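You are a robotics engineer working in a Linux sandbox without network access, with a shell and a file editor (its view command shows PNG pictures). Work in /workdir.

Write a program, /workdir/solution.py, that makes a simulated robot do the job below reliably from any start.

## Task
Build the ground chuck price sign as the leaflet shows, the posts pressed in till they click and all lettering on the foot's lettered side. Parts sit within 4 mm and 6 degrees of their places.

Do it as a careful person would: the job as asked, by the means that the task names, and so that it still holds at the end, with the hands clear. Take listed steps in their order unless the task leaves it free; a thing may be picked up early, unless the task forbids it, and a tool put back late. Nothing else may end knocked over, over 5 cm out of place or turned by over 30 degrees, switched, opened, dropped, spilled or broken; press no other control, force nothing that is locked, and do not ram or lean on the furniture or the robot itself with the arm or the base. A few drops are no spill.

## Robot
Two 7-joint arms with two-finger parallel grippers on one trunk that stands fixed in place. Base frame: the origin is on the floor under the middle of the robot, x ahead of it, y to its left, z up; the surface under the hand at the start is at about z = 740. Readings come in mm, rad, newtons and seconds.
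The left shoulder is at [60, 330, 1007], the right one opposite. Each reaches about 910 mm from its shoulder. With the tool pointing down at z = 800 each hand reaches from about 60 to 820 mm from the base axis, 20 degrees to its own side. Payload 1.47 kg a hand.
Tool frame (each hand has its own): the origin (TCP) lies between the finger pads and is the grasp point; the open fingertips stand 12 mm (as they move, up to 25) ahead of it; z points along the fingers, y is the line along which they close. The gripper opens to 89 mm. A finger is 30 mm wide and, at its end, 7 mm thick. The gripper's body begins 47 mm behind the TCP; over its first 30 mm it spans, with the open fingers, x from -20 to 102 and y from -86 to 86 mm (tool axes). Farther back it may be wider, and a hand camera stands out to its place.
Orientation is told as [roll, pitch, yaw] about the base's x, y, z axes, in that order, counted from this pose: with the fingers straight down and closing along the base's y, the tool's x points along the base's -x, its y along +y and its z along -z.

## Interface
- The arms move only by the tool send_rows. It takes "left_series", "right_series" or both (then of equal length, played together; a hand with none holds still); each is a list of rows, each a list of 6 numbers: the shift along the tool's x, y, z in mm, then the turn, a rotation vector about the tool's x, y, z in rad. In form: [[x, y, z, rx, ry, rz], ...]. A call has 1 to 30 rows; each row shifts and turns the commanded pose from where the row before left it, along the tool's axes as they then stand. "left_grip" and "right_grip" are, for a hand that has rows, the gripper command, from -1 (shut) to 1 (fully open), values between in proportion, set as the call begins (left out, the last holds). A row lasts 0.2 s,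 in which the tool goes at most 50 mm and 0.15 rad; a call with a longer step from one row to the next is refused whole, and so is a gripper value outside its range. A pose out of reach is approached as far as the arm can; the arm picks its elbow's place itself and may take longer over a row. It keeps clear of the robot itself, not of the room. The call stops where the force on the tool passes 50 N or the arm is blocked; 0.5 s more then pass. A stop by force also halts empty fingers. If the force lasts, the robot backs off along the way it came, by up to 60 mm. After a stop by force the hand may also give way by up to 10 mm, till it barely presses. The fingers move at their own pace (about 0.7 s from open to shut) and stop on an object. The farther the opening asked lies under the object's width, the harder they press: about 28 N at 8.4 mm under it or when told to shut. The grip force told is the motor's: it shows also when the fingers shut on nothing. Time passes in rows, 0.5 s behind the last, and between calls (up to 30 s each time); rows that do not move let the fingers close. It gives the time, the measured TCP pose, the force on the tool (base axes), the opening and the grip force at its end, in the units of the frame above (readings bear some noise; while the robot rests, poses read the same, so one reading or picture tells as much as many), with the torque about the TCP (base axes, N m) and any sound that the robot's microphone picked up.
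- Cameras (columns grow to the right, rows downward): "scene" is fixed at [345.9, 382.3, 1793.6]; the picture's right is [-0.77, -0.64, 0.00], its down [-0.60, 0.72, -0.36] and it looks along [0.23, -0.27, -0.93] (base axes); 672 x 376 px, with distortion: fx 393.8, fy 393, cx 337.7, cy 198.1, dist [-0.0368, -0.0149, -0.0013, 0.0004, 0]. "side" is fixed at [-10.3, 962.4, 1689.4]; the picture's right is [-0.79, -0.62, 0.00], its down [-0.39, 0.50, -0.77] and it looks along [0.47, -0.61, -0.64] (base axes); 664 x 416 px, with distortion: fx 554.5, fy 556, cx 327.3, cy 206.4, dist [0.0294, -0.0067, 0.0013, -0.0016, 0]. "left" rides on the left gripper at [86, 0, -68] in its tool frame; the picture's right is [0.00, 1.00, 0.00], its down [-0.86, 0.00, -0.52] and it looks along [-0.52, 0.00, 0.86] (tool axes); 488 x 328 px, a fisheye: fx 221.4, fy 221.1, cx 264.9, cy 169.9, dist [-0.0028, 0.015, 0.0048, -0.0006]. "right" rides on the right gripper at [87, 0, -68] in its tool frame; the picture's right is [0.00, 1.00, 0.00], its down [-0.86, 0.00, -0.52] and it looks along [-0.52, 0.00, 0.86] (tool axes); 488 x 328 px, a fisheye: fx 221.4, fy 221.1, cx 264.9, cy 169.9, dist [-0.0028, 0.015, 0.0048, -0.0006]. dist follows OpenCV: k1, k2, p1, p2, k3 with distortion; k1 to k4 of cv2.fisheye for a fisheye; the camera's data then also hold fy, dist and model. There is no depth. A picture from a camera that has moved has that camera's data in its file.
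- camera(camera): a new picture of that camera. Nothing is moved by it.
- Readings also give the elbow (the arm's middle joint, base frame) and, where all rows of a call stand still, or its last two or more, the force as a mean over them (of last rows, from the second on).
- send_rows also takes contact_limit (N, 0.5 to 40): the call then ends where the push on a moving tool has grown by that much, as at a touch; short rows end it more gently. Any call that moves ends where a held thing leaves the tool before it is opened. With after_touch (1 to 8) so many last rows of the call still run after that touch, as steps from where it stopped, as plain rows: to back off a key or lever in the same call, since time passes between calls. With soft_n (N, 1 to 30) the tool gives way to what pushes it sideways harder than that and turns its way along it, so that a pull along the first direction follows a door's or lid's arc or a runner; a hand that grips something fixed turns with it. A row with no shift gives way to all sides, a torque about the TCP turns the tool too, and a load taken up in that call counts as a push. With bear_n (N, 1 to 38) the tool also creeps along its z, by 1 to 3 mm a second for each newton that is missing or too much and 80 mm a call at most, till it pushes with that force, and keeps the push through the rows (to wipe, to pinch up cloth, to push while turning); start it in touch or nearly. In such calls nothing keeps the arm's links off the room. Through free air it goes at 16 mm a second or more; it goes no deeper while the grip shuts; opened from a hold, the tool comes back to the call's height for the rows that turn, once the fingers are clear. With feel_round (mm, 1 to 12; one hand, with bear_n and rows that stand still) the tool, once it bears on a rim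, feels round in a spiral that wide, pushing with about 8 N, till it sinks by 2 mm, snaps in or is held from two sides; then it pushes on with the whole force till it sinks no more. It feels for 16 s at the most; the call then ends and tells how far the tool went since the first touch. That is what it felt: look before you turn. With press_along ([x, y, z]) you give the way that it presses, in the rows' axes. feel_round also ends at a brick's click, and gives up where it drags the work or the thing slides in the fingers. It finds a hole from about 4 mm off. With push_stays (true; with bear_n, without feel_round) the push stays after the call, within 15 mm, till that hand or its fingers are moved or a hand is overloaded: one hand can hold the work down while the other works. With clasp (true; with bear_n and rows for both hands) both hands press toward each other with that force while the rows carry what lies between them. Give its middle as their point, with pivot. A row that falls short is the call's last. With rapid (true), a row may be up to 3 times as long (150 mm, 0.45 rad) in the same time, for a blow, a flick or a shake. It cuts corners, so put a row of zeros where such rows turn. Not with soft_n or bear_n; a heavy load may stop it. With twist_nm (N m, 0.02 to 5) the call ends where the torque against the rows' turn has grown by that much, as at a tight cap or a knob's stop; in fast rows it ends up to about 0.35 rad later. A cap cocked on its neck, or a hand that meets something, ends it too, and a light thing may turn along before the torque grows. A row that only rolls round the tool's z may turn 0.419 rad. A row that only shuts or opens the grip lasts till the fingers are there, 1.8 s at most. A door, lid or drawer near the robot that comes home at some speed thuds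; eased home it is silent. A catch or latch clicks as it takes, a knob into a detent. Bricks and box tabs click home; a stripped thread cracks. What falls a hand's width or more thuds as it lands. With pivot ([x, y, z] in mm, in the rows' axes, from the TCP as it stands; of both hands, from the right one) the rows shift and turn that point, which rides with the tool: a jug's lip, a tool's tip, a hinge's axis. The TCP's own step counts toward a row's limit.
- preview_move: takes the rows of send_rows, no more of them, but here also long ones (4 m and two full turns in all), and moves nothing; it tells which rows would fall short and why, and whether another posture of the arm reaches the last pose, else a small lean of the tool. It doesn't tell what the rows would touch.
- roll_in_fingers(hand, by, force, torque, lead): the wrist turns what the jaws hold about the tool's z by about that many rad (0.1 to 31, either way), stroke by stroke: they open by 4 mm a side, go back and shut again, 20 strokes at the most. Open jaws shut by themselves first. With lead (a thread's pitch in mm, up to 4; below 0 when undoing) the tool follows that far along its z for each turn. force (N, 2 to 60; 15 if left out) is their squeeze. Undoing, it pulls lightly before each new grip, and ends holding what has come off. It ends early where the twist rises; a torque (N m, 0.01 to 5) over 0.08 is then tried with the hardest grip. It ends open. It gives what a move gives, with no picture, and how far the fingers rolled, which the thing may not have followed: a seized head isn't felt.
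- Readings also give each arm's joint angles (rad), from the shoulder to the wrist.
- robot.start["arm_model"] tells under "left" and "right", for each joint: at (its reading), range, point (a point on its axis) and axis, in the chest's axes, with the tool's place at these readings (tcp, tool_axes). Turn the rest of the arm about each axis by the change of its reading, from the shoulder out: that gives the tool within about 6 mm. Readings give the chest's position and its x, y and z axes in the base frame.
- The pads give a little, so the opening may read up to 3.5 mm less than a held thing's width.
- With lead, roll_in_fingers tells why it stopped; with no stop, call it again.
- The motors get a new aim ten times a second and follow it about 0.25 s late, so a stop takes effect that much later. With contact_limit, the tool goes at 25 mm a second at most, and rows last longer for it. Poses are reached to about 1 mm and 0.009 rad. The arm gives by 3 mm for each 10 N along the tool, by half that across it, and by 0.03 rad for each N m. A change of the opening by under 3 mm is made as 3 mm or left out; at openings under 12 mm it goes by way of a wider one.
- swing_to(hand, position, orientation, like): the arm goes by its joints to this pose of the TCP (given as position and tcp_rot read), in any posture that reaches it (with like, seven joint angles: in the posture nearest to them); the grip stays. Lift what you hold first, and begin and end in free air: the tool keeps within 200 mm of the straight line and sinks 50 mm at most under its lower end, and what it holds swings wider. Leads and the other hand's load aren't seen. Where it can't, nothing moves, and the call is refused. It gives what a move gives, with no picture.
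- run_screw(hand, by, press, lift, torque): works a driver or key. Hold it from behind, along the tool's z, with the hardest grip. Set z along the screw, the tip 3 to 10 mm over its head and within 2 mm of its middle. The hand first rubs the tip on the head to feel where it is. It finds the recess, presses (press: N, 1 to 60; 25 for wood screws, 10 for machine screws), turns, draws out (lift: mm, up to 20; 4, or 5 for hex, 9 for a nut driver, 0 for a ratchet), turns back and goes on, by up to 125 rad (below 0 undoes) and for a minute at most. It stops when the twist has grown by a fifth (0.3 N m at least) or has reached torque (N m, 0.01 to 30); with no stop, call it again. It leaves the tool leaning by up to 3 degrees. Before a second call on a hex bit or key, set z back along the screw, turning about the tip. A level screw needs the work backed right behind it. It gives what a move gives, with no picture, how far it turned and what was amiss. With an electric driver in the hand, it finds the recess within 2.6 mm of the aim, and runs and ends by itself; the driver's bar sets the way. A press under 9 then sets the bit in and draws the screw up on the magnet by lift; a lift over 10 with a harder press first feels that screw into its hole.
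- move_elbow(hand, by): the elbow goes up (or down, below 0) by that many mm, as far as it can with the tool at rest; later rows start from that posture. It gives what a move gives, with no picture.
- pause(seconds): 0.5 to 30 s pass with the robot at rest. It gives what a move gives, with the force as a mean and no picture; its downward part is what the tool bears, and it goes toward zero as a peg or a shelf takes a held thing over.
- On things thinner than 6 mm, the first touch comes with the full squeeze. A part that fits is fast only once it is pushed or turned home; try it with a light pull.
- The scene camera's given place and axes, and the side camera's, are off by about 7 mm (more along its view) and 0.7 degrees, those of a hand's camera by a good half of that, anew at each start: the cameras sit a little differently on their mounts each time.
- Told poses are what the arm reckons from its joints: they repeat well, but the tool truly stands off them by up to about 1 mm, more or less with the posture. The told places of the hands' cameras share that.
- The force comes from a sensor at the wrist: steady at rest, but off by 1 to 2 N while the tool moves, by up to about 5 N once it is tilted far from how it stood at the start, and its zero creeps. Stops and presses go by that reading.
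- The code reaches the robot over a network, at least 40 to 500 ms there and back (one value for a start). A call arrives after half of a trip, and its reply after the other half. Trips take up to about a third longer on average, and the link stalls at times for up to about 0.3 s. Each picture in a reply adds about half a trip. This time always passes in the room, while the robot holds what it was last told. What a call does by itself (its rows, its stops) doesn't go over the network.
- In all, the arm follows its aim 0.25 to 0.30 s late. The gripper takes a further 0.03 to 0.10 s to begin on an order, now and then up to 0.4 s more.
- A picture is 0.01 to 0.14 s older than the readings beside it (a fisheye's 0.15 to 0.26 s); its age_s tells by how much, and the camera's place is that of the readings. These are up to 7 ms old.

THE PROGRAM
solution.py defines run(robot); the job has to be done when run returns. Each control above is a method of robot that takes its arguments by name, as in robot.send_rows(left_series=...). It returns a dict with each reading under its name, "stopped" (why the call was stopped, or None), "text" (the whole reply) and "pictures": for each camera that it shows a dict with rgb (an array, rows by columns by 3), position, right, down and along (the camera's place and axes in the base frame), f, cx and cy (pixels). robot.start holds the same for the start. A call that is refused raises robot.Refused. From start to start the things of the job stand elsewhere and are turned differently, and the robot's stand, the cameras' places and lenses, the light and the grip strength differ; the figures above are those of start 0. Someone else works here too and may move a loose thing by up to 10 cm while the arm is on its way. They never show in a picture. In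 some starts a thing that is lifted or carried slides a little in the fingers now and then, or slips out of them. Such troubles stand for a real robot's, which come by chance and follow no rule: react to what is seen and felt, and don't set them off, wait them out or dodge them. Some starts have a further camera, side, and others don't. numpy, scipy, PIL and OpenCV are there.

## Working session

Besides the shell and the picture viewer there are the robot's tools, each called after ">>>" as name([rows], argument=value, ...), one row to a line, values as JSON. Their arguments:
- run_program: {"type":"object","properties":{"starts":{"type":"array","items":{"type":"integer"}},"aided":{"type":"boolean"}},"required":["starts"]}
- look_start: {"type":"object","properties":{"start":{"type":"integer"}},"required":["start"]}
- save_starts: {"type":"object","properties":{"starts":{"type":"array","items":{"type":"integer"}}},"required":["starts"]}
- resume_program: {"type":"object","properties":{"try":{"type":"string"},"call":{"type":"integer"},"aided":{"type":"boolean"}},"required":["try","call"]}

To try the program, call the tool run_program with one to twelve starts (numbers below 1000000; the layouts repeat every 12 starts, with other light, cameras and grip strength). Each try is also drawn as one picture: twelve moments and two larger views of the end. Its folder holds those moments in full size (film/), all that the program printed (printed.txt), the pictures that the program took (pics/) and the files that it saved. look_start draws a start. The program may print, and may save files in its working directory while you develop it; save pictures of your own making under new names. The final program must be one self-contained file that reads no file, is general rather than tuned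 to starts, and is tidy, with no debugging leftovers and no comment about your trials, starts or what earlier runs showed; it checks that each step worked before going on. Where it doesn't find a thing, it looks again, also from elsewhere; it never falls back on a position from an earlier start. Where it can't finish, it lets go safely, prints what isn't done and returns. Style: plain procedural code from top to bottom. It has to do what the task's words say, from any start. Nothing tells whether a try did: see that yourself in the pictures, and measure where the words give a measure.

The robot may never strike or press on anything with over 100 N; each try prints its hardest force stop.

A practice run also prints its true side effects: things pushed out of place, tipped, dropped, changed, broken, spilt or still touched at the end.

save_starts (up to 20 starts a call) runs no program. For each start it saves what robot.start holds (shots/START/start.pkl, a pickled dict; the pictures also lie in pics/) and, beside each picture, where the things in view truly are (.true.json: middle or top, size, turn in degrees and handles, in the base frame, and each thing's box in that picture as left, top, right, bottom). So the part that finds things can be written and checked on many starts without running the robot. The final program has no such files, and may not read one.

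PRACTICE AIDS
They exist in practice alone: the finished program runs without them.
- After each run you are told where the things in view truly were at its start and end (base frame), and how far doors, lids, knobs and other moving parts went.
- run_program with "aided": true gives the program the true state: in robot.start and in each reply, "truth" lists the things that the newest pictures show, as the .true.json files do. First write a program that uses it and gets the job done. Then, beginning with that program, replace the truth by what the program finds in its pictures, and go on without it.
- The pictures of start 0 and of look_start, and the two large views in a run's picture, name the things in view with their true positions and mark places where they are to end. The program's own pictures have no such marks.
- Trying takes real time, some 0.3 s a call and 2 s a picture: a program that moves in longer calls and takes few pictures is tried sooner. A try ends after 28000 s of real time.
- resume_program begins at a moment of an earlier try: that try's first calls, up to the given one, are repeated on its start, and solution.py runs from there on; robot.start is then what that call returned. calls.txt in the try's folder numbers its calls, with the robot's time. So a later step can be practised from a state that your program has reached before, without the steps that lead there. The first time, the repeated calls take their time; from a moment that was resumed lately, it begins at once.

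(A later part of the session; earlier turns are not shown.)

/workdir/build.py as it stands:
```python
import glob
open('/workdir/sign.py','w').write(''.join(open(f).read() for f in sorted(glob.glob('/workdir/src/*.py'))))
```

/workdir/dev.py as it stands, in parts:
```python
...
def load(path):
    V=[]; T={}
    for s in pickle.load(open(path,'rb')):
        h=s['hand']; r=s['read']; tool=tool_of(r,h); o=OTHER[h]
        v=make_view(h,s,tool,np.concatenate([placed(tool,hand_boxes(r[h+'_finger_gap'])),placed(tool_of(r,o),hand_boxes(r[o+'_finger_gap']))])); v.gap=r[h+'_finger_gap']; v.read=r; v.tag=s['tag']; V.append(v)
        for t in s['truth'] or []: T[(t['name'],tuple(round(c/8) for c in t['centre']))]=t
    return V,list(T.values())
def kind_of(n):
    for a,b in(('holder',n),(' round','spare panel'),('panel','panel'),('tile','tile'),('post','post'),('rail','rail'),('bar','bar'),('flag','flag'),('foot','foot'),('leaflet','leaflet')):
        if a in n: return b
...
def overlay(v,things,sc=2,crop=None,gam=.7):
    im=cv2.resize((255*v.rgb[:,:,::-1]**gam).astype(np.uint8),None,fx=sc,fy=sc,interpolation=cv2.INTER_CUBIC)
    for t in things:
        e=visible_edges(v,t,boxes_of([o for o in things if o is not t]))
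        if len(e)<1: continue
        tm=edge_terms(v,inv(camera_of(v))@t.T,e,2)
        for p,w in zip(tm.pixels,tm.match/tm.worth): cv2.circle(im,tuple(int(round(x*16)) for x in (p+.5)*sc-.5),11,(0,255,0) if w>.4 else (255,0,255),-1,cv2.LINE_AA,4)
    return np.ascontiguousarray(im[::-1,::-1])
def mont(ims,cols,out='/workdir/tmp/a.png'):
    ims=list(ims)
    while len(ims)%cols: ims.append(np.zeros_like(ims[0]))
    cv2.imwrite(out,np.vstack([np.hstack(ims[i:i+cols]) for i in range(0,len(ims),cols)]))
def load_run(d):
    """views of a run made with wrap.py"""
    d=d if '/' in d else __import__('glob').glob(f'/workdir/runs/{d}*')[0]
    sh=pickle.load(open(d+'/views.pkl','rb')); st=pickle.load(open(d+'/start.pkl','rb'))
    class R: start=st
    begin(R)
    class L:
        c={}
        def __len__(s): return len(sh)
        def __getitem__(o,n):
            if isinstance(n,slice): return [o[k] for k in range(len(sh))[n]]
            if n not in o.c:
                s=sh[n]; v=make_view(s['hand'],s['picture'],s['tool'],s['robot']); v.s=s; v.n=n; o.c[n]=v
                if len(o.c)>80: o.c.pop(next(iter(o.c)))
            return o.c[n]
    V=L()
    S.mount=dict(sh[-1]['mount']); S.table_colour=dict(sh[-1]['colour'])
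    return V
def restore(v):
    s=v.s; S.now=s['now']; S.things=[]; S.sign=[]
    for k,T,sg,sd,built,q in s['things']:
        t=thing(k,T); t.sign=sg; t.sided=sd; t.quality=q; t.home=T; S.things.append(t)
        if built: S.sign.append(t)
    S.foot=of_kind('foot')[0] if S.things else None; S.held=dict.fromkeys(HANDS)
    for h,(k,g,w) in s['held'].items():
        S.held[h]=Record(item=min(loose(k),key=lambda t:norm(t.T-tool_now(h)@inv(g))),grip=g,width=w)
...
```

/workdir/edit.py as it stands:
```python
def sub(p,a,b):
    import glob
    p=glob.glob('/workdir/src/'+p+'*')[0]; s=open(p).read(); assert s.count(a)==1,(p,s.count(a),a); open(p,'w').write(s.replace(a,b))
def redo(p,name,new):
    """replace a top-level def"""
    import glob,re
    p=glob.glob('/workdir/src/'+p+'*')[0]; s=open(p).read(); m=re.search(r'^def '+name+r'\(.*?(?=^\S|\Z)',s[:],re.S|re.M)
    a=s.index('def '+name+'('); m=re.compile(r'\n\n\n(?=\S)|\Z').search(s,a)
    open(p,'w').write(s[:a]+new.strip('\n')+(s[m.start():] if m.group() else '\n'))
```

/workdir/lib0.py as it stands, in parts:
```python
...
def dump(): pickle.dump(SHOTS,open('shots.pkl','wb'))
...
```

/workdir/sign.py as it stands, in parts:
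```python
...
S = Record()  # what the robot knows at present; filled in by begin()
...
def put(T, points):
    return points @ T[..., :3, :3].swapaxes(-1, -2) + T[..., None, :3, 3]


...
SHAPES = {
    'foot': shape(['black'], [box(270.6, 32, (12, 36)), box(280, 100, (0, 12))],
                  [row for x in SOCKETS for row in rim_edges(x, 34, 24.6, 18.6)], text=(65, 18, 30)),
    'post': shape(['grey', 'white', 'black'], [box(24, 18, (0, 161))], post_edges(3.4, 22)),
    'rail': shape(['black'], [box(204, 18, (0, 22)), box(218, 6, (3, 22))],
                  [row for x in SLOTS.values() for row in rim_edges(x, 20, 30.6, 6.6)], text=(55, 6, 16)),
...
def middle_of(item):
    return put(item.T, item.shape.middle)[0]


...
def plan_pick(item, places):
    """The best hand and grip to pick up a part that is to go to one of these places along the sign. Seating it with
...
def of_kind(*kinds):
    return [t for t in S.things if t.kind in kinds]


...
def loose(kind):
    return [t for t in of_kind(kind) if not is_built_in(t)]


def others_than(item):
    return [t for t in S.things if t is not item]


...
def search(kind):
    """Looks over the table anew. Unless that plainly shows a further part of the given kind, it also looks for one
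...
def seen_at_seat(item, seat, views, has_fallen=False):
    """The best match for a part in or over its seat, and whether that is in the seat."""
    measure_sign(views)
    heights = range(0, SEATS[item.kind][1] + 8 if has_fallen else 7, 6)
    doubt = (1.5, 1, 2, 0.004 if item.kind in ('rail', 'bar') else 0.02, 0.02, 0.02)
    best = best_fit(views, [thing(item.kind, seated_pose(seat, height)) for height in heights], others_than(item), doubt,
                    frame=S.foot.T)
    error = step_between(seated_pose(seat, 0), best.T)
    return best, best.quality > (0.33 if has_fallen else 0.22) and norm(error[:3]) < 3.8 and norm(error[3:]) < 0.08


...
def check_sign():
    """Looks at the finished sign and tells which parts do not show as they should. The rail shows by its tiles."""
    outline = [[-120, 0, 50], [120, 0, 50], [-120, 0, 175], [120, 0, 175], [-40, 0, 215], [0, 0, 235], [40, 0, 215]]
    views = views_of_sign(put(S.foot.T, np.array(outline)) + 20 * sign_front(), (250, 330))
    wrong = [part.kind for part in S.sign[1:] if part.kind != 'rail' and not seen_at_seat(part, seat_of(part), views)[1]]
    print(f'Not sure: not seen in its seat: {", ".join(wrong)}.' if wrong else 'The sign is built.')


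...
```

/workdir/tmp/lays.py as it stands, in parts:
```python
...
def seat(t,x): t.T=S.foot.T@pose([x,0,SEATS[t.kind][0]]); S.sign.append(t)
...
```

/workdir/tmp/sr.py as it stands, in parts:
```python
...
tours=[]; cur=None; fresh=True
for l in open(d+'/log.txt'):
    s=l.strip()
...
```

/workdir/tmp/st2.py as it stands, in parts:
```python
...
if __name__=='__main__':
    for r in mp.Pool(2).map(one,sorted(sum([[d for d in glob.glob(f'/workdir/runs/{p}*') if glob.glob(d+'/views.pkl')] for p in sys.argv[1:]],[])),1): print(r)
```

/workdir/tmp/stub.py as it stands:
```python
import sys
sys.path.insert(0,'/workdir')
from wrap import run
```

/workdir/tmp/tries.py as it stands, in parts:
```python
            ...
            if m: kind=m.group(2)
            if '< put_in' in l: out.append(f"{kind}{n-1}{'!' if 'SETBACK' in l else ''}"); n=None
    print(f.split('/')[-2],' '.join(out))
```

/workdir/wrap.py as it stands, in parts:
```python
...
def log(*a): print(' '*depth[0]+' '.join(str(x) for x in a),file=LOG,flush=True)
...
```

```bash
cd /workdir && cat > tmp/sc.py <<'E'
"""all seat checks of aided runs against the truth"""
from dev import *
import glob,re,json
R=[]
for d in sorted(sum([glob.glob(f'/workdir/runs/{p}*') for p in sys.argv[1:]],[])):
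    if not glob.glob(d+'/views.pkl'): continue
    sh=pickle.load(open(d+'/views.pkl','rb')); cur=None; fell=False
    if not sh[0]['truth']: continue
    for l in open(d+'/log.txt'):
        s=l.strip()
        if s.startswith('< put_in'): fell='slipped' in s
        if s.startswith('> check_seat'): cur=dict(run=d.split('/')[-1],views=[],looks=[],fell=fell)
        elif cur is None: continue
        elif s.startswith('@ view'): cur['views'].append(int(s.split()[2]))
        elif m:=re.match(r'seat\? (\w+) (\w+) q(\S+) \[(.*)\]',s): cur['kind']=m[1]; cur['looks'].append((m[2]=='True',float(m[3]),[float(x) for x in m[4].split()][:3]))
        elif s.startswith('< check_seat'):
            if cur['looks']:
                v=sh[cur['views'][0]]; T=[T for k,T,sg,sd,built,q in v['things'] if k==cur['kind']][-1]; at=put(T,SHAPES[cur['kind']].middle)[0]
                tr=[t for i in cur['views'] for t in sh[i]['truth'] or [] if kind_of(t['name'])==cur['kind']]
                cur['true']=float(min([norm(at-t['centre']) for t in tr],default=999)); R.append(cur)
            cur=None
json.dump(R,open('/workdir/tmp/seatchecks.json','w'))
for k in ('post','rail','tile','panel','bar','flag'):
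    ok=[r for r in R if r['kind']==k and not r['fell'] and r['true']<5]
    print(k,'placed & seated',len(ok),'first-look q pct',np.percentile([r['looks'][0][1] for r in ok],[0,5,25,50]),'second looks',[r['looks'][1][1] for r in ok if len(r['looks'])>1])
    print('    placed, not seated',[(r['run'][-7:],round(r['true']),[(int(a),b) for a,b,c in r['looks']]) for r in R if r['kind']==k and not r['fell'] and r['true']>=5])
    print('    fell, seated',[(r['run'][-7:],[(int(a),b) for a,b,c in r['looks']]) for r in R if r['kind']==k and r['fell'] and r['true']<5])
    print('    fell, elsewhere',' '.join('%s:%s'%(r['run'][-2:],'/'.join(('!' if a else '')+'%.2f'%b+('*' if norm(c)<3.8 else '') for a,b,c in r['looks'])) for r in R if r['kind']==k and r['fell'] and r['true']>=5))
E
./py tmp/sc.py 017 019 020 021 022 026 027
```

```text
post placed & seated 95 first-look q pct [0.29 0.43 0.56 0.66] second looks [0.62]
    placed, not seated []
    fell, seated []
    fell, elsewhere 36:0.40/0.21 37:0.00*/0.23* 38:0.18*/0.20 37:0.23/0.18* 44:0.21/0.24 55:0.19*/0.29* 57:0.12/0.09* 59:0.29/0.08* 57:0.08*/0.10* 60:0.22/0.15 61:0.00*/0.20* 62:0.34 63:0.19/0.09* 36:0.33/0.13* 38:0.14*/0.09* 44:0.18*/0.26 61:0.00*/0.31 36:0.22*/0.10* 38:0.21/0.20 57:0.14/0.08* 60:!0.34* 61:0.00*/0.31
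rail placed & seated 42 first-look q pct [0.45 0.51 0.53 0.56] second looks []
    placed, not seated []
    fell, seated [('start56', [(1, 0.62)])]
    fell, elsewhere 40:0.00*/0.12 40:0.00*/0.07 45:0.00*/0.13 58:0.20*/0.22* 58:0.23/0.22 60:0.20/0.20* 62:0.31/0.27 74:0.06/0.18* 60:!0.36*
tile placed & seated 212 first-look q pct [0.66 0.75 0.8  0.84] second looks []
    placed, not seated [('start60', 10, [(1, 0.57)]), ('start60', 10, [(1, 0.54)]), ('start60', 10, [(1, 0.5)]), ('start60', 10, [(0, 0.68), (1, 0.37)]), ('start60', 10, [(1, 0.43)])]
    fell, seated [('start56', [(1, 0.91)]), ('start57', [(1, 0.85)])]
    fell, elsewhere 54:0.05*/0.15* 54:0.10*/0.11* 54:0.18/0.08* 57:0.00*/0.06* 57:0.06*/0.09* 57:0.35/0.20* 59:0.09*/0.06* 59:0.23/0.14* 57:0.22*/0.17* 58:0.10*/0.11 62:0.07*/0.10* 78:0.09*/0.13* 57:0.35/0.10 57:0.25/0.12* 60:0.10/0.05*
panel placed & seated 40 first-look q pct [0.43 0.43 0.49 0.56] second looks []
    placed, not seated [('start60', 10, [(0, 0.32), (0, 0.28)]), ('start60', 10, [(0, 0.32), (0, 0.29)]), ('start60', 10, [(0, 0.38), (0, 0.29)]), ('start60', 10, [(0, 0.37), (0, 0.29)]), ('start60', 10, [(0, 0.31), (1, 0.29)])]
    fell, seated [('start47', [(0, 0.8), (1, 0.66)]), ('start56', [(1, 0.55)])]
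    fell, elsewhere 39:0.00*/0.14 39:0.10/0.15 42:0.00*/0.16 58:0.16/0.15 63:0.19/0.20 61:0.13*/0.10* 61:0.13*/0.11*
bar placed & seated 43 first-look q pct [0.31 0.38 0.41 0.44] second looks []
    placed, not seated []
    fell, seated []
    fell, elsewhere 37:0.00*/0.08 41:0.19*/0.12 46:0.08/0.11 54:0.00 58:0.12*/0.07 60:0.14*/0.11 63:0.10*/0.08 60:0.11/0.11*
flag placed & seated 42 first-look q pct [0.67 0.78 0.81 0.82] second looks []
    placed, not seated []
    fell, seated []
    fell, elsewhere 57:0.20/0.17* 57:0.17*/0.21* 63:0.03*/0.03* 61:0.01*/0.05* 57:0.14*/0.20* 61:0.01*/0.05*
```

```bash
cd /workdir && grep "seat?" runs/027_start36/log.txt | tail -10 | cut -c1-120; grep -l "Not sure" runs/02[2367]*/printed.txt; cat > tmp/floor.py <<'E'
"""how the last downward creep of each put_in ended"""
import glob,re,sys,collections
R=collections.defaultdict(list)
for d in sorted(sum([glob.glob(f'/workdir/runs/{p}*') for p in sys.argv[1:]],[])):
    if not glob.glob(d+'/log.txt'): continue
    kind=None; last=None; inside=False
    for l in open(d+'/log.txt'):
        s=l.strip()
        if m:=re.match(r'> watch \w+ <(\w+)',s): kind=m[1]; inside=True; calls=[]
        elif inside and s.startswith('#'): calls.append(s)
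        elif s.startswith('< put_in'):
            if inside and 'SETBACK' not in s:
                c=[c for c in calls if re.search(r'contact_limit=(8|11|13)\b',c)]
                last=c[-1]; R[kind].append((d[-11:],'contact' in last.split('contact_limit')[1] or 'touch' in last,last))
            inside=False
for k,r in R.items():
    print(k,len(r),'no stop:',[a for a,b,c in r if not b])
print(R['tile'][0][2]); print([c for a,b,c in R['tile'] if not b][:2])
E
python tmp/floor.py 019 020 021 022 026 027; grep -n -A14 "^def straight" src/e_arms.py
```

```text
 seat? post False q0.66 [-0.45  1.24  3.91  0.25  0.1   0.02]
 seat? post True q0.73 [ 0.06  0.25  0.   -0.2  -0.12 -0.13]
 seat? tile True q0.79 [ 0.19 -0.02  1.2  -0.82 -0.16 -0.5 ]
 seat? tile True q0.82 [ 0.25 -0.8   0.81 -1.43 -0.05 -0.39]
 seat? tile True q0.80 [-0.28 -0.27  0.54 -1.01  0.04 -0.21]
 seat? tile True q0.84 [ 0.48 -0.51  0.82 -1.41 -0.05 -0.18]
 seat? tile True q0.78 [-0.35 -1.28  0.58 -1.64  0.37  0.02]
 seat? panel True q0.65 [-0.01 -1.18  0.76 -0.48  0.02 -0.05]
 seat? bar True q0.53 [ 0.48 -0.67 -1.12  0.03 -0.26  0.15]
 seat? flag True q0.83 [ 0.03 -0.43 -0.11 -0.26 -0.06  0.11]
runs/027_start36/printed.txt
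runs/027_start60/printed.txt
post 80 no stop: ['019_start37', '019_start37', '019_start40', '019_start40', '019_start41', '019_start41', '019_start44', '019_start44', '019_start45', '019_start45', '019_start46', '019_start46', '019_start47', '019_start47', '020_start54', '020_start54', '020_start55', '020_start56', '020_start56', '020_start57', '020_start57', '020_start58', '020_start58', '020_start59', '020_start59', '021_start55', '021_start55', '021_start57', '021_start57', '021_start58', '021_start58', '021_start60', '021_start60', '021_start61', '021_start62', '021_start62', '021_start63', '021_start63', '022_start72', '022_start72', '022_start73', '022_start73', '022_start74', '022_start74', '022_start75', '022_start75', '022_start76', '022_start76', '022_start77', '022_start77', '022_start78', '022_start78', '022_start79', '022_start79', '022_start80', '022_start80', '022_start81', '022_start81', '022_start82', '022_start82', '022_start83', '022_start83', '026_start36', '026_start36', '026_start38', '026_start38', '026_start44', '026_start44', '026_start61', '026_start61', '027_start36', '027_start36', '027_start38', '027_start38', '027_start57', '027_start57', '027_start60', '027_start60', '027_start61', '027_start61']
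rail 36 no stop: ['019_start37', '019_start40', '019_start41', '019_start44', '019_start45', '019_start46', '019_start47', '020_start54', '020_start57', '020_start59', '021_start55', '021_start57', '021_start58', '021_start60', '021_start62', '021_start63', '022_start72', '022_start73', '022_start74', '022_start75', '022_start76', '022_start77', '022_start78', '022_start79', '022_start80', '022_start81', '022_start82', '022_start83', '026_start36', '026_start38', '026_start44', '026_start61', '027_start36', '027_start38', '027_start57', '027_start61']
tile 188 no stop: ['019_start37', '019_start37', '019_start37', '019_start37', '019_start37', '019_start40', '019_start40', '019_start40', '019_start40', '019_start40', '019_start41', '019_start41', '019_start41', '019_start41', '019_start41', '019_start44', '019_start44', '019_start44', '019_start44', '019_start44', '019_start45', '019_start45', '019_start45', '019_start45', '019_start45', '019_start46', '019_start46', '019_start46', '019_start46', '019_start46', '019_start47', '019_start47', '019_start47', '019_start47', '019_start47', '020_start54', '020_start54', '020_start54', '020_start54', '020_start54', '020_start56', '020_start56', '020_start56', '020_start56', '020_start57', '020_start57', '020_start57', '020_start57', '020_start57', '020_start59', '020_start59', '020_start59', '020_start59', '020_start59', '021_start55', '021_start55', '021_start55', '021_start55', '021_start55', '021_start57', '021_start57', '021_start57', '021_start57', '021_start57', '021_start58', '021_start58', '021_start58', '021_start58', '021_start58', '021_start60', '021_start60', '021_start60', '021_start60', '021_start60', '021_start62', '021_start62', '021_start62', '021_start62', '021_start62', '021_start63', '021_start63', '021_start63',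 '021_start63', '021_start63', '022_start72', '022_start72', '022_start72', '022_start72', '022_start72', '022_start73', '022_start73', '022_start73', '022_start73', '022_start73', '022_start74', '022_start74', '022_start74', '022_start74', '022_start74', '022_start75', '022_start75', '022_start75', '022_start75', '022_start75', '022_start76', '022_start76', '022_start76', '022_start76', '022_start76', '022_start77', '022_start77', '022_start77', '022_start77', '022_start77', '022_start78', '022_start78', '022_start78', '022_start78', '022_start78', '022_start79', '022_start79', '022_start79', '022_start79', '022_start79', '022_start80', '022_start80', '022_start80', '022_start80', '022_start80', '022_start81', '022_start81', '022_start81', '022_start81', '022_start81', '022_start82', '022_start82', '022_start82', '022_start82', '022_start82', '022_start83', '022_start83', '022_start83', '022_start83', '022_start83', '026_start36', '026_start36', '026_start36', '026_start36', '026_start36', '026_start38', '026_start38', '026_start38', '026_start38', '026_start38', '026_start44', '026_start44', '026_start44', '026_start44', '026_start44', '026_start61', '026_start61', '026_start61', '026_start61', '026_start61', '027_start36', '027_start36', '027_start36', '027_start36', '027_start36', '027_start38', '027_start38', '027_start38', '027_start38', '027_start38', '027_start57', '027_start57', '027_start57', '027_start57', '027_start60', '027_start60', '027_start60', '027_start60', '027_start60', '027_start61', '027_start61', '027_start61', '027_start61', '027_start61']
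panel 40 no stop: ['019_start37', '019_start40', '019_start41', '019_start44', '019_start45', '019_start46', '020_start54', '020_start57', '020_start59', '021_start55', '021_start57', '021_start58', '021_start60', '021_start62', '021_start63', '022_start72', '022_start73', '022_start74', '022_start75', '022_start76', '022_start77', '022_start78', '022_start79', '022_start80', '022_start81', '022_start82', '022_start83', '026_start36', '026_start38', '026_start44', '026_start61', '027_start36', '027_start38', '027_start57', '027_start60', '027_start60', '027_start60', '027_start60', '027_start60', '027_start61']
bar 38 no stop: ['019_start37', '019_start40', '019_start41', '019_start44', '019_start45', '019_start46', '019_start47', '020_start54', '020_start56', '020_start57', '020_start59', '021_start55', '021_start57', '021_start58', '021_start60', '021_start62', '021_start63', '022_start72', '022_start73', '022_start74', '022_start75', '022_start76', '022_start77', '022_start78', '022_start79', '022_start80', '022_start81', '022_start82', '022_start83', '026_start36', '026_start38', '026_start44', '026_start61', '027_start36', '027_start38', '027_start57', '027_start60', '027_start61']
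flag 37 no stop: ['019_start37', '019_start40', '019_start41', '019_start44', '019_start45', '019_start46', '019_start47', '020_start54', '020_start56', '020_start57', '020_start59', '021_start55', '021_start57', '021_start58', '021_start60', '021_start62', '021_start63', '022_start72', '022_start73', '022_start74', '022_start75', '022_start76', '022_start77', '022_start78', '022_start79', '022_start80', '022_start81', '022_start82', '022_start83', '026_start38', '026_start44', '026_start61', '027_start36', '027_start38', '027_start57', '027_start60', '027_start61']
# 548 send_ r [609.3  75.7 862.8] F [-0.8 -0.9 -0.1] gap 12.0 n5 contact_limit=8 stopped in row 5 (right hand): the force on the tool changed by as much as was asked; the commanded pose now lies on the row's line, as far along as the tool got
["# 548 send_ r [609.3  75.7 862.8] F [-0.8 -0.9 -0.1] gap 12.0 n5 contact_limit=8 stopped in row 5 (right hand): the force on the tool changed by as much as was asked; the commanded pose now lies on the row's line, as far along as the tool got", "# 609 send_ r [608.8  -1.1 859.5] F [ 0.1 -0.1  0.1] gap 12.0 n5 contact_limit=8 stopped in row 5 (right hand): the force on the tool changed by as much as was asked; the commanded pose now lies on the row's line, as far along as the tool got"]
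159:def straight(hand, goal, speed=40.0, **options):
160-    """Moves the tool in a straight line; returns why it stopped short, or None."""
161-    start = tool_now(hand)
162-    step = step_between(start, goal)
163-    count = int(max(1, np.ceil(norm(step[:3]) / speed), np.ceil(norm(step[3:]) / 0.12)))
164-    shares = np.linspace(0, 1, count + 1)[:, None]
165-    way = pose(shares * step[:3], shares * step[3:])
166-    rows = [step_between(a, b).tolist() for a, b in zip(way, way[1:])]
167-    for first in range(0, count, 30):
168-        stopped = act('send_rows', **{hand + '_series': rows[first:first + 30]}, **options)
169-        if stopped:
170-            return stopped
171-    return None
172-
173-
```

```bash
cd /workdir && sed -i "s/'contact' in last.split('contact_limit')\[1\] or 'touch' in last/'stopped' in last/; s/\[a for a,b,c in r if not b\])/dict(collections.Counter(a for a,b,c in r if not b)))/" tmp/floor.py && sed -i '$d' tmp/floor.py && python tmp/floor.py 016 017 019 020 021 022 026 027 | cut -c1-400
```

```text
post 106 no stop: {'016_start30': 1, '016_start31': 1, '016_start32': 1, '017_start38': 1, '017_start41': 1, '017_start42': 1, '019_start41': 1, '020_start54': 1, '020_start55': 1, '020_start56': 1, '021_start60': 1, '021_start62': 2, '021_start63': 1, '022_start74': 1, '022_start77': 1, '022_start78': 1, '027_start36': 1, '027_start60': 2}
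rail 48 no stop: {'019_start40': 1, '021_start60': 1, '022_start74': 1, '022_start82': 1, '022_start83': 1}
tile 242 no stop: {'016_start30': 2, '016_start31': 1, '016_start32': 1, '017_start36': 1, '017_start38': 1, '017_start39': 1, '017_start41': 1, '021_start55': 1, '022_start72': 1, '022_start74': 1, '022_start76': 1, '022_start83': 1, '026_start38': 1, '027_start60': 5}
panel 50 no stop: {'016_start30': 1, '021_start55': 1, '021_start57': 1, '022_start73': 1, '022_start74': 1, '022_start75': 1, '022_start79': 1, '022_start81': 1, '022_start82': 1, '027_start38': 1, '027_start57': 1, '027_start60': 5, '027_start61': 1}
bar 48 no stop: {'016_start30': 1, '016_start34': 1, '016_start35': 1, '017_start38': 1, '017_start42': 1, '019_start40': 1, '019_start45': 1, '019_start46': 1, '020_start56': 1, '020_start57': 1, '021_start55': 1, '021_start57': 1, '021_start63': 1, '022_start77': 1, '022_start78': 1, '022_start83': 1, '026_start38': 1, '026_start44': 1, '027_start57': 1, '027_start60': 1}
flag 47 no stop: {'016_start32': 1, '016_start34': 1, '016_start35': 1, '017_start36': 1, '017_start38': 1, '017_start39': 1, '019_start37': 1, '019_start40': 1, '019_start45': 1, '019_start46': 1, '020_start54': 1, '020_start56': 1, '020_start57': 1, '020_start59': 1, '021_start55': 1, '021_start57': 1, '021_start58': 1, '021_start60': 1, '021_start62': 1, '022_start72': 1, '022_start73': 1, '022
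```

```bash
cd /workdir && cat > tmp/e36.py <<'E'
import sys; sys.path.insert(0,'/workdir')
from edit import *
sub('h_','''    """The best match for a part in or over its seat, and whether that is in the seat."""''','''    """The best match for a part in or over its seat, and whether that is in the seat. A part that has fallen
    could be anywhere, so its match has to be clearer."""''')
sub('h_','''    return best, best.quality > (0.33 if has_fallen else 0.22) and norm''','''    least = {'bar': 0.33}.get(item.kind, 0.43) if has_fallen else 0.22
    return best, best.quality > least and norm''')
sub('i_','''The rail shows by its tiles."""''','''The rail shows by the tiles,
    and the posts by the bar."""''')
sub('i_',"if part.kind != 'rail' and not seen_at_seat","if part.kind not in ('rail', 'post') and not seen_at_seat")
E
python tmp/e36.py; cat > tmp/r60.py <<'E'
from dev import *
V=load_run('027_start60'); S.first_views=V[0:16]
views=V[90:106]; print([v.hand[0] for v in views]); restore(views[0])
rail=of_kind('rail')[0]; seat=inv(S.foot.T)@rail.T
S.sign=[t for t in S.sign if t is not rail]
print('seat check:',seen_at_seat(rail,seat,V[88:90],True)[1])
S.things=others_than(rail); S.views=[]; sign.tour=lambda:views
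search('rail')
print([t for v in views for t in v.s['truth'] if 'rail' in t['name']][:1])
for t in loose('rail'):
    print('found',middle_of(t),t.quality,np.degrees(np.arccos(t.T[2,2])))
    p=plan_pick(t,[0]); print(p and (p.cost,p.hand,p.width,p.spare))
mont([overlay(V[i],loose('rail'),1.3) for i in (88,89,90,98)],2)
E
./py tmp/r60.py; python tmp/lint.py
```

```text
['l', 'l', 'l', 'l', 'l', 'l', 'l', 'l', 'r', 'r', 'r', 'r', 'r', 'r', 'r', 'r']
seat check: False
[{'name': 'price rail', 'centre': [646.0, 96.0, 765.0], 'size': [218.0, 18.0, 22.0], 'yaw': -89.0, 'tilt': 180, 'foot_top_z': [754.0, 776.0]}]
found [643.49  96.63 766.97] 0.45789727253406787 65.75840990104031
(np.float64(10.78651146755234), 'left', np.float64(22.0), 12)
unused []
S unset set() lines 2250 longest 139
```

View /workdir/tmp/a.png

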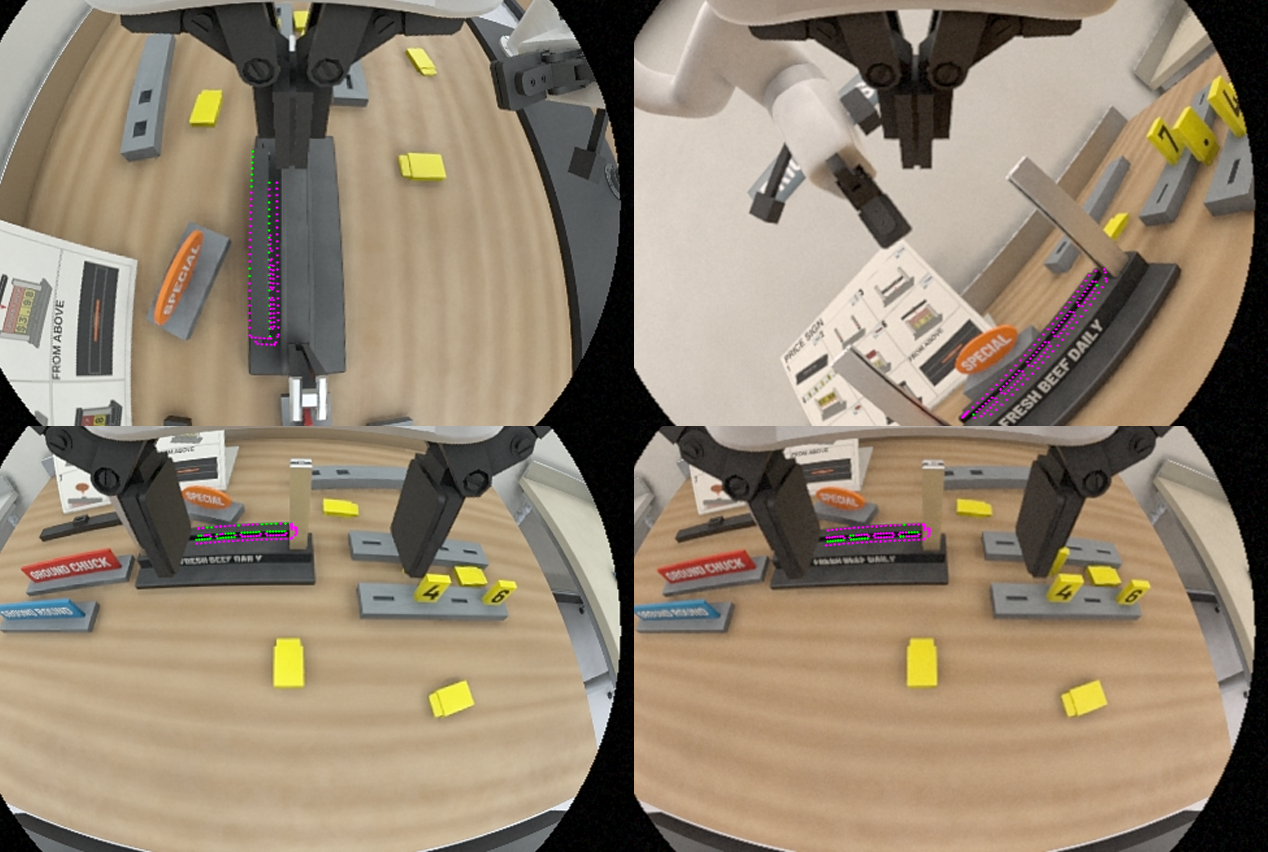

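```bash
cd /workdir && grep -H -A1 "< examine.*<flag" runs/027*/log.txt | grep truth | sed -E 's/runs\///; s/\/log.txt- */ /; s/  +/ /g' | cut -c1-150; cp tmp/stub.py solution.py
```

```text
027_start36 truth offer flag est-true [ 0.18 -0.92 -0.5 ] yaw -113.0 tilt 0 est yaw -114.2 tilt 0.1
027_start38 truth offer flag est-true [ 0.54 -0.43 -0.5 ] yaw -116.0 tilt 0 est yaw -116.2 tilt 0.1
027_start38 truth offer flag est-true [ 0.8 0.23 -0.5 ] yaw -116.0 tilt 0 est yaw -115.6 tilt 0.1
027_start57 truth offer flag est-true [-0.05 -0.16 -0.5 ] yaw -100.0 tilt 0 est yaw -100.0 tilt 0.0
027_start57 truth offer flag est-true [ 0.7 -1.19 -0.67] yaw -90.0 tilt 40 est yaw -89.3 tilt 39.9
027_start60 truth offer flag est-true [ 1.49 0.68 -0.5 ] yaw -111.0 tilt 0 est yaw -110.4 tilt 0.0
027_start61 truth offer flag est-true [ 0.21 -0.3 -0.5 ] yaw -73.0 tilt 0 est yaw -73.1 tilt 0.1
027_start61 truth offer flag est-true [ 0.58 -0.77 -0. ] yaw -142.0 tilt 90 est yaw -141.5 tilt 90.0
```

>>> run_program(starts=[60,58,62,43,42], aided=true)

```text
start 60: the program ran to its end; ended at 3520 s after 2109 calls; force stops 0; side effects: none; picture: runs/028_start60/film.png
truly, at the start (base frame, mm): price rail middle [663.0, 366.0, 751.0], turned 91.0 degrees; dollar tile middle [381.0, -215.0, 746.0], turned 12.0 degrees; figure three tile middle [586.0, -316.0, 746.0], turned -175.0 degrees; point tile middle [588.0, -197.0, 772.0], turned -106.0 degrees; figure nine tile middle [710.0, 24.0, 746.0], turned -95.0 degrees; figure eight tile middle [730.0, -96.0, 746.0], turned 175.0 degrees; ground chuck panel middle [594.0, 387.0, 774.0], turned -87.0 degrees; cross bar middle [733.0, 433.0, 755.0], turned -88.0 degrees; offer flag middle [725.0, 142.0, 777.0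], turned -111.0 degrees; grooved post middle [817.0, -51.0, 828.0], turned -82.0 degrees; grooved post middle [825.0, -110.0, 828.0], turned -82.0 degrees; figure four tile middle [528.0, -198.0, 781.0], turned -90.0 degrees; tile holder middle [528.0, -230.0, 750.0], turned -90.0 degrees; figure six tile middle [528.0, -326.0, 780.0], turned -90.0 degrees; figure seven tile middle [633.0, -198.0, 781.0], turned -90.0 degrees; tile holder middle [633.0, -230.0, 750.0], turned -90.0 degrees
truly, at the end (base frame, mm): price rail middle [608.0, 100.0, 787.0], turned -90.0 degrees; dollar tile middle [608.0, 177.0, 818.0], turned -90.0 degrees; figure three tile middle [609.0, 139.0, 818.0], turned -90.0 degrees; point tile middle [608.0, 100.0, 818.0], turned -89.0 degrees; figure nine tile middle [608.0, 61.0, 818.0], turned -90.0 degrees; figure eight tile middle [609.0, 22.0, 818.0], turned -90.0 degrees; ground chuck panel middle [608.0, 101.0, 876.0], turned -90.0 degrees; cross bar middle [608.0, 100.0, 918.0], turned -90.0 degrees; offer flag middle [608.0, 100.0, 949.0], turned -90.0 degrees; grooved post middle [608.0, 215.0, 835.0], turned -90.0 degrees; grooved post middle [608.0, -15.0, 835.0], turned -90.0 degrees; ground round panel middle [508.0, 430.0, 774.0], turned -90.0 degrees; panel holder middle [508.0, 430.0, 748.0], turned -90.0 degrees; figure six tile middle [528.0, -326.0, 780.0], turned -90.0 degrees; panel holder middle [594.0, 387.0, 748.0], turned -87.0 degrees
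inject post [613. 209. 983.]
Setback: the post slipped out of the right hand.
Setback: the post is not in its seat.
inject rail [618.  97. 977.]
Setback: the rail slipped out of the left hand.
Setback: the rail is not in its seat.
Setback: the tile slipped out of the left hand.
Setback: the tile is not in its seat.
inject bar [616. 107. 987.]
Setback: the bar slipped out of the left hand.
Setback: the bar is not in its seat.
Setback: the left hand missed the bar.
Setback: the left hand missed the bar.
Setback: the left hand missed the bar.
Setback: the left hand missed the bar.
Setback: the left hand missed the bar.
Setback: the left hand missed the bar.
Setback: the left hand missed the bar.
Setback: the bar may not lie as it seems to.
Setback: the left hand missed the bar.
Setback: the left hand missed the bar.
Setback: the left hand missed the bar.
Setback: the left hand missed the bar.
Setback: the left hand missed the bar.
Setback: the left hand missed the bar.
Setback: the left hand missed the bar.
Setback: the bar may not lie as it seems to.
Setback: the flag slipped out of the left hand.
The sign is built.
calls 2109 pics 401 real 2159 cpu 262 built 12

start 58: the program ran to its end; ended at 2790 s after 1413 calls; force stops 0; side effects: sign rail was dropped, not set down; sign chuck was dropped, not set down; sign bar was dropped, not set down; picture: runs/028_start58/film.png
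truly, at the start (base frame, mm): price rail middle [695.0, 331.0, 751.0], turned -95.0 degrees; dollar tile middle [515.0, -543.0, 746.0], turned -113.0 degrees; figure three tile middle [339.0, -83.0, 746.0], turned 33.0 degrees; point tile middle [858.0, -182.0, 746.0], turned 175.0 degrees; figure nine tile middle [481.0, -127.0, 746.0], turned 83.0 degrees; figure eight tile middle [718.0, -146.0, 746.0], turned 136.0 degrees; ground chuck panel middle [611.0, 301.0, 774.0], turned -99.0 degrees; cross bar middle [755.0, 375.0, 755.0], turned 92.0 degrees; offer flag middle [760.0, 37.0, 777.0], turned -109.0 degrees; grooved post middle [707.0, -291.0, 828.0], turned -82.0 degrees; grooved post middle [715.0, -350.0, 828.0], turned -82.0 degrees; figure four tile middle [528.0, -298.0, 781.0], turned -90.0 degrees; ground round panel middle [508.0, 330.0, 774.0], turned -90.0 degrees; tile holder middle [528.0, -330.0, 750.0], turned -90.0 degrees; panel holder middle [508.0, 330.0, 748.0], turned -90.0 degrees; figure seven tile middle [633.0, -298.0, 781.0], turned -90.0 degrees
truly, at the end (base frame, mm): price rail middle [608.0, -1.0, 787.0], turned -90.0 degrees; dollar tile middle [608.0, 78.0, 818.0], turned -90.0 degrees; figure three tile middle [608.0, 39.0, 818.0], turned -90.0 degrees; point tile middle [608.0, 0.0, 818.0], turned -90.0 degrees; figure nine tile middle [608.0, -39.0, 818.0], turned -90.0 degrees; figure eight tile middle [608.0, -78.0, 818.0], turned -90.0 degrees; ground chuck panel middle [608.0, 0.0, 876.0], turned -90.0 degrees; cross bar middle [608.0, 0.0, 918.0], turned 90.0 degrees; offer flag middle [608.0, 0.0, 949.0], turned -89.0 degrees; grooved post middle [608.0, 115.0, 835.0], turned 90.0 degrees; grooved post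 middle [608.0, -115.0, 835.0], turned -89.0 degrees; figure six tile middle [528.0, -426.0, 780.0], turned -90.0 degrees; ground round panel middle [508.0, 330.0, 774.0], turned -90.0 degrees; panel holder middle [508.0, 330.0, 748.0], turned -90.0 degrees; figure four tile middle [528.0, -298.0, 781.0], turned -90.0 degrees; tile holder middle [528.0, -330.0, 750.0], turned -90.0 degrees
inject rail [609.   6. 978.]
Setback: the rail slipped out of the left hand.
Setback: the rail is not in its seat.
Setback: the rail slipped out of the left hand.
Setback: the right hand missed the tile.
Setback: the tile has moved.
inject panel [ 608.    9. 1009.]
Setback: the panel slipped out of the left hand.
Setback: the panel is not in its seat.
Setback: the panel has moved.
inject bar [613.  -1. 986.]
Setback: the bar slipped out of the left hand.
Setback: the bar is not in its seat.
Setback: the right hand missed the bar.
The sign is built.
calls 1413 pics 279 real 1650 cpu 222 built 12

start 62: the program ran to its end; ended at 1908 s after 1128 calls; force stops 0; side effects: none; picture: runs/028_start62/film.png
truly, at the start (base frame, mm): price rail middle [676.0, 472.0, 751.0], turned -90.0 degrees; dollar tile middle [819.0, -206.0, 746.0], turned 147.0 degrees; figure three tile middle [625.0, -403.0, 772.0], turned 59.0 degrees; point tile middle [580.0, -252.0, 746.0], turned -167.0 degrees; figure nine tile middle [558.0, -439.0, 746.0], turned 47.0 degrees; figure eight tile middle [421.0, -7.0, 746.0], turned 179.0 degrees; ground chuck panel middle [599.0, 466.0, 774.0], turned -83.0 degrees; cross bar middle [735.0, 459.0, 755.0], turned -95.0 degrees; offer flag middle [742.0, 101.0, 777.0], turned -116.0 degrees; grooved post middle [732.0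, -136.0, 828.0], turned -94.0 degrees; grooved post middle [728.0, -196.0, 828.0], turned -94.0 degrees; figure four tile middle [528.0, -198.0, 781.0], turned -90.0 degrees; figure seven tile middle [633.0, -198.0, 781.0], turned -90.0 degrees; figure six tile middle [528.0, -326.0, 780.0], turned -90.0 degrees; tile holder middle [528.0, -230.0, 750.0], turned -90.0 degrees; tile holder middle [633.0, -230.0, 750.0], turned -90.0 degrees
truly, at the end (base frame, mm): price rail middle [608.0, 100.0, 787.0], turned -90.0 degrees; dollar tile middle [609.0, 177.0, 818.0], turned -90.0 degrees; figure three tile middle [609.0, 139.0, 818.0], turned -90.0 degrees; point tile middle [609.0, 100.0, 818.0], turned -90.0 degrees; figure nine tile middle [609.0, 61.0, 818.0], turned -90.0 degrees; figure eight tile middle [608.0, 22.0, 818.0], turned -90.0 degrees; ground chuck panel middle [608.0, 101.0, 876.0], turned -90.0 degrees; cross bar middle [608.0, 101.0, 918.0], turned -90.0 degrees; offer flag middle [608.0, 100.0, 949.0], turned -90.0 degrees; grooved post middle [608.0, 215.0, 835.0], turned -90.0 degrees; grooved post middle [608.0, -15.0, 835.0], turned 90.0 degrees; ground round panel middle [508.0, 430.0, 774.0], turned -90.0 degrees; panel holder middle [508.0, 430.0, 748.0], turned -90.0 degrees; figure six tile middle [528.0, -326.0, 780.0], turned -90.0 degrees; panel holder middle [598.0, 466.0, 748.0], turned -83.0 degrees
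inject post [600. -15. 961.]
Setback: the post slipped out of the right hand.
Setback: the post is not in its seat.
Setback: the post has slid in the fingers.
Setback: the post has slid in the fingers.
inject rail [601. 111. 978.]
Setback: the rail slipped out of the left hand.
Setback: the rail is not in its seat.
inject tile [616. 100. 942.]
Setback: the tile slipped out of the left hand.
Setback: the tile is not in its seat.
The sign is built.
calls 1128 pics 225 real 1185 cpu 170 built 12

start 43: the program ran to its end; ended at 1511 s after 895 calls; force stops 0; side effects: none; picture: runs/028_start43/film.png
truly, at the start (base frame, mm): price rail middle [679.0, 275.0, 751.0], turned -84.0 degrees; dollar tile middle [461.0, -58.0, 746.0], turned -129.0 degrees; figure three tile middle [374.0, -109.0, 746.0], turned 27.0 degrees; point tile middle [361.0, -344.0, 746.0], turned 124.0 degrees; figure nine tile middle [716.0, -60.0, 746.0], turned -167.0 degrees; figure eight tile middle [702.0, -247.0, 746.0], turned 3.0 degrees; ground chuck panel middle [608.0, 356.0, 774.0], turned -87.0 degrees; cross bar middle [734.0, 300.0, 755.0], turned -87.0 degrees; offer flag middle [722.0, 59.0, 777.0], turned -96.0 degrees; grooved post middle [844.0, -182.0, 828.0], turned -108.0 degrees; grooved post middle [826.0, -239.0, 828.0], turned -108.0 degrees; ground round panel middle [508.0, 330.0, 774.0], turned -90.0 degrees; figure four tile middle [528.0, -298.0, 781.0], turned -90.0 degrees; panel holder middle [508.0, 330.0, 748.0], turned -90.0 degrees; tile holder middle [528.0, -330.0, 750.0], turned -90.0 degrees; figure seven tile middle [633.0, -298.0, 781.0], turned -90.0 degrees
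truly, at the end (base frame, mm): price rail middle [608.0, -1.0, 787.0], turned -90.0 degrees; dollar tile middle [608.0, 77.0, 818.0], turned -90.0 degrees; figure three tile middle [608.0, 39.0, 818.0], turned -90.0 degrees; point tile middle [608.0, -1.0, 818.0], turned -90.0 degrees; figure nine tile middle [609.0, -40.0, 818.0], turned -90.0 degrees; figure eight tile middle [609.0, -79.0, 818.0], turned -90.0 degrees; ground chuck panel middle [608.0, -1.0, 876.0], turned -90.0 degrees; cross bar middle [608.0, 0.0, 918.0], turned -90.0 degrees; offer flag middle [608.0, 0.0, 949.0], turned -90.0 degrees; grooved post middle [608.0, -115.0, 835.0], turned -90.0 degrees; grooved post middle [608.0, 115.0, 835.0], turned -90.0 degrees; figure six tile middle [528.0, -426.0, 780.0], turned -90.0 degrees; ground round panel middle [508.0, 330.0, 774.0], turned -90.0 degrees; panel holder middle [508.0, 330.0, 748.0], turned -90.0 degrees; figure four tile middle [528.0, -298.0, 781.0], turned -90.0 degrees; tile holder middle [528.0, -330.0, 750.0], turned -90.0 degrees
Setback: the left hand missed the tile.
inject flag [ 690.  -52. 1048.]
Setback: the flag slipped out of the left hand.
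The sign is built.
calls 895 pics 175 real 969 cpu 113 built 12

start 42: the program ran to its end; ended at 1660 s after 1048 calls; force stops 0; side effects: none; picture: runs/028_start42/film.png
truly, at the start (base frame, mm): price rail middle [670.0, 564.0, 751.0], turned 82.0 degrees; dollar tile middle [386.0, -45.0, 746.0], turned -111.0 degrees; figure three tile middle [731.0, 68.0, 746.0], turned -173.0 degrees; point tile middle [482.0, 255.0, 746.0], turned -171.0 degrees; figure nine tile middle [523.0, 133.0, 746.0], turned -9.0 degrees; figure eight tile middle [628.0, -337.0, 746.0], turned -76.0 degrees; ground chuck panel middle [592.0, 535.0, 774.0], turned -94.0 degrees; cross bar middle [739.0, 444.0, 755.0], turned -85.0 degrees; offer flag middle [723.0, 192.0, 777.0], turned -103.0 degrees; grooved post middle [763.0, -53.0, 828.0], turned -92.0 degrees; grooved post middle [761.0, -113.0, 828.0], turned -92.0 degrees; figure four tile middle [508.0, -134.0, 781.0], turned -80.0 degrees; figure seven tile middle [633.0, -98.0, 781.0], turned -90.0 degrees; tile holder middle [514.0, -165.0, 750.0], turned -80.0 degrees; tile holder middle [633.0, -130.0, 750.0], turned -90.0 degrees; ground round panel middle [508.0, 530.0, 774.0], turned -90.0 degrees
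truly, at the end (base frame, mm): price rail middle [608.0, 200.0, 787.0], turned -90.0 degrees; dollar tile middle [608.0, 278.0, 818.0], turned -90.0 degrees; figure three tile middle [608.0, 239.0, 818.0], turned -90.0 degrees; point tile middle [609.0, 200.0, 818.0], turned -90.0 degrees; figure nine tile middle [608.0, 161.0, 818.0], turned -90.0 degrees; figure eight tile middle [608.0, 122.0, 818.0], turned -90.0 degrees; ground chuck panel middle [608.0, 200.0, 876.0], turned -90.0 degrees; cross bar middle [608.0, 200.0, 918.0], turned -90.0 degrees; offer flag middle [608.0, 200.0, 949.0], turned -90.0 degrees; grooved post middle [608.0, 315.0, 835.0], turned -90.0 degrees; grooved post middle [608.0, 85.0, 835.0], turned -90.0 degrees; ground round panel middle [508.0, 530.0, 774.0], turned -90.0 degrees; panel holder middle [508.0, 530.0, 748.0], turned -90.0 degrees; panel holder middle [591.0, 535.0, 748.0], turned -94.0 degrees
Setback: the post has slid in the fingers.
Setback: the right hand missed the tile.
Setback: the right hand missed the tile.
inject panel [595. 536. 997.]
Setback: the panel slipped out of the left hand.
Setback: the panel is not in its seat.
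Setback: the panel has moved.
Setback: the left hand missed the panel.
The sign is built.
calls 1048 pics 206 real 1058 cpu 141 built 12
```

```bash
cd /workdir && python build.py && cp sign.py solution.py && cp sign.py tmp/final_v3.py && md5sum solution.py && wc -l solution.py && python tmp/lint.py; grep -n -i -E "truth|inject|open\(|pickle|imwrite|debug" solution.py | head
```

```text
9c203961bbcd6d93737b4dce326d298b  solution.py
2250 solution.py
unused []
S unset set() lines 2250 longest 139
```

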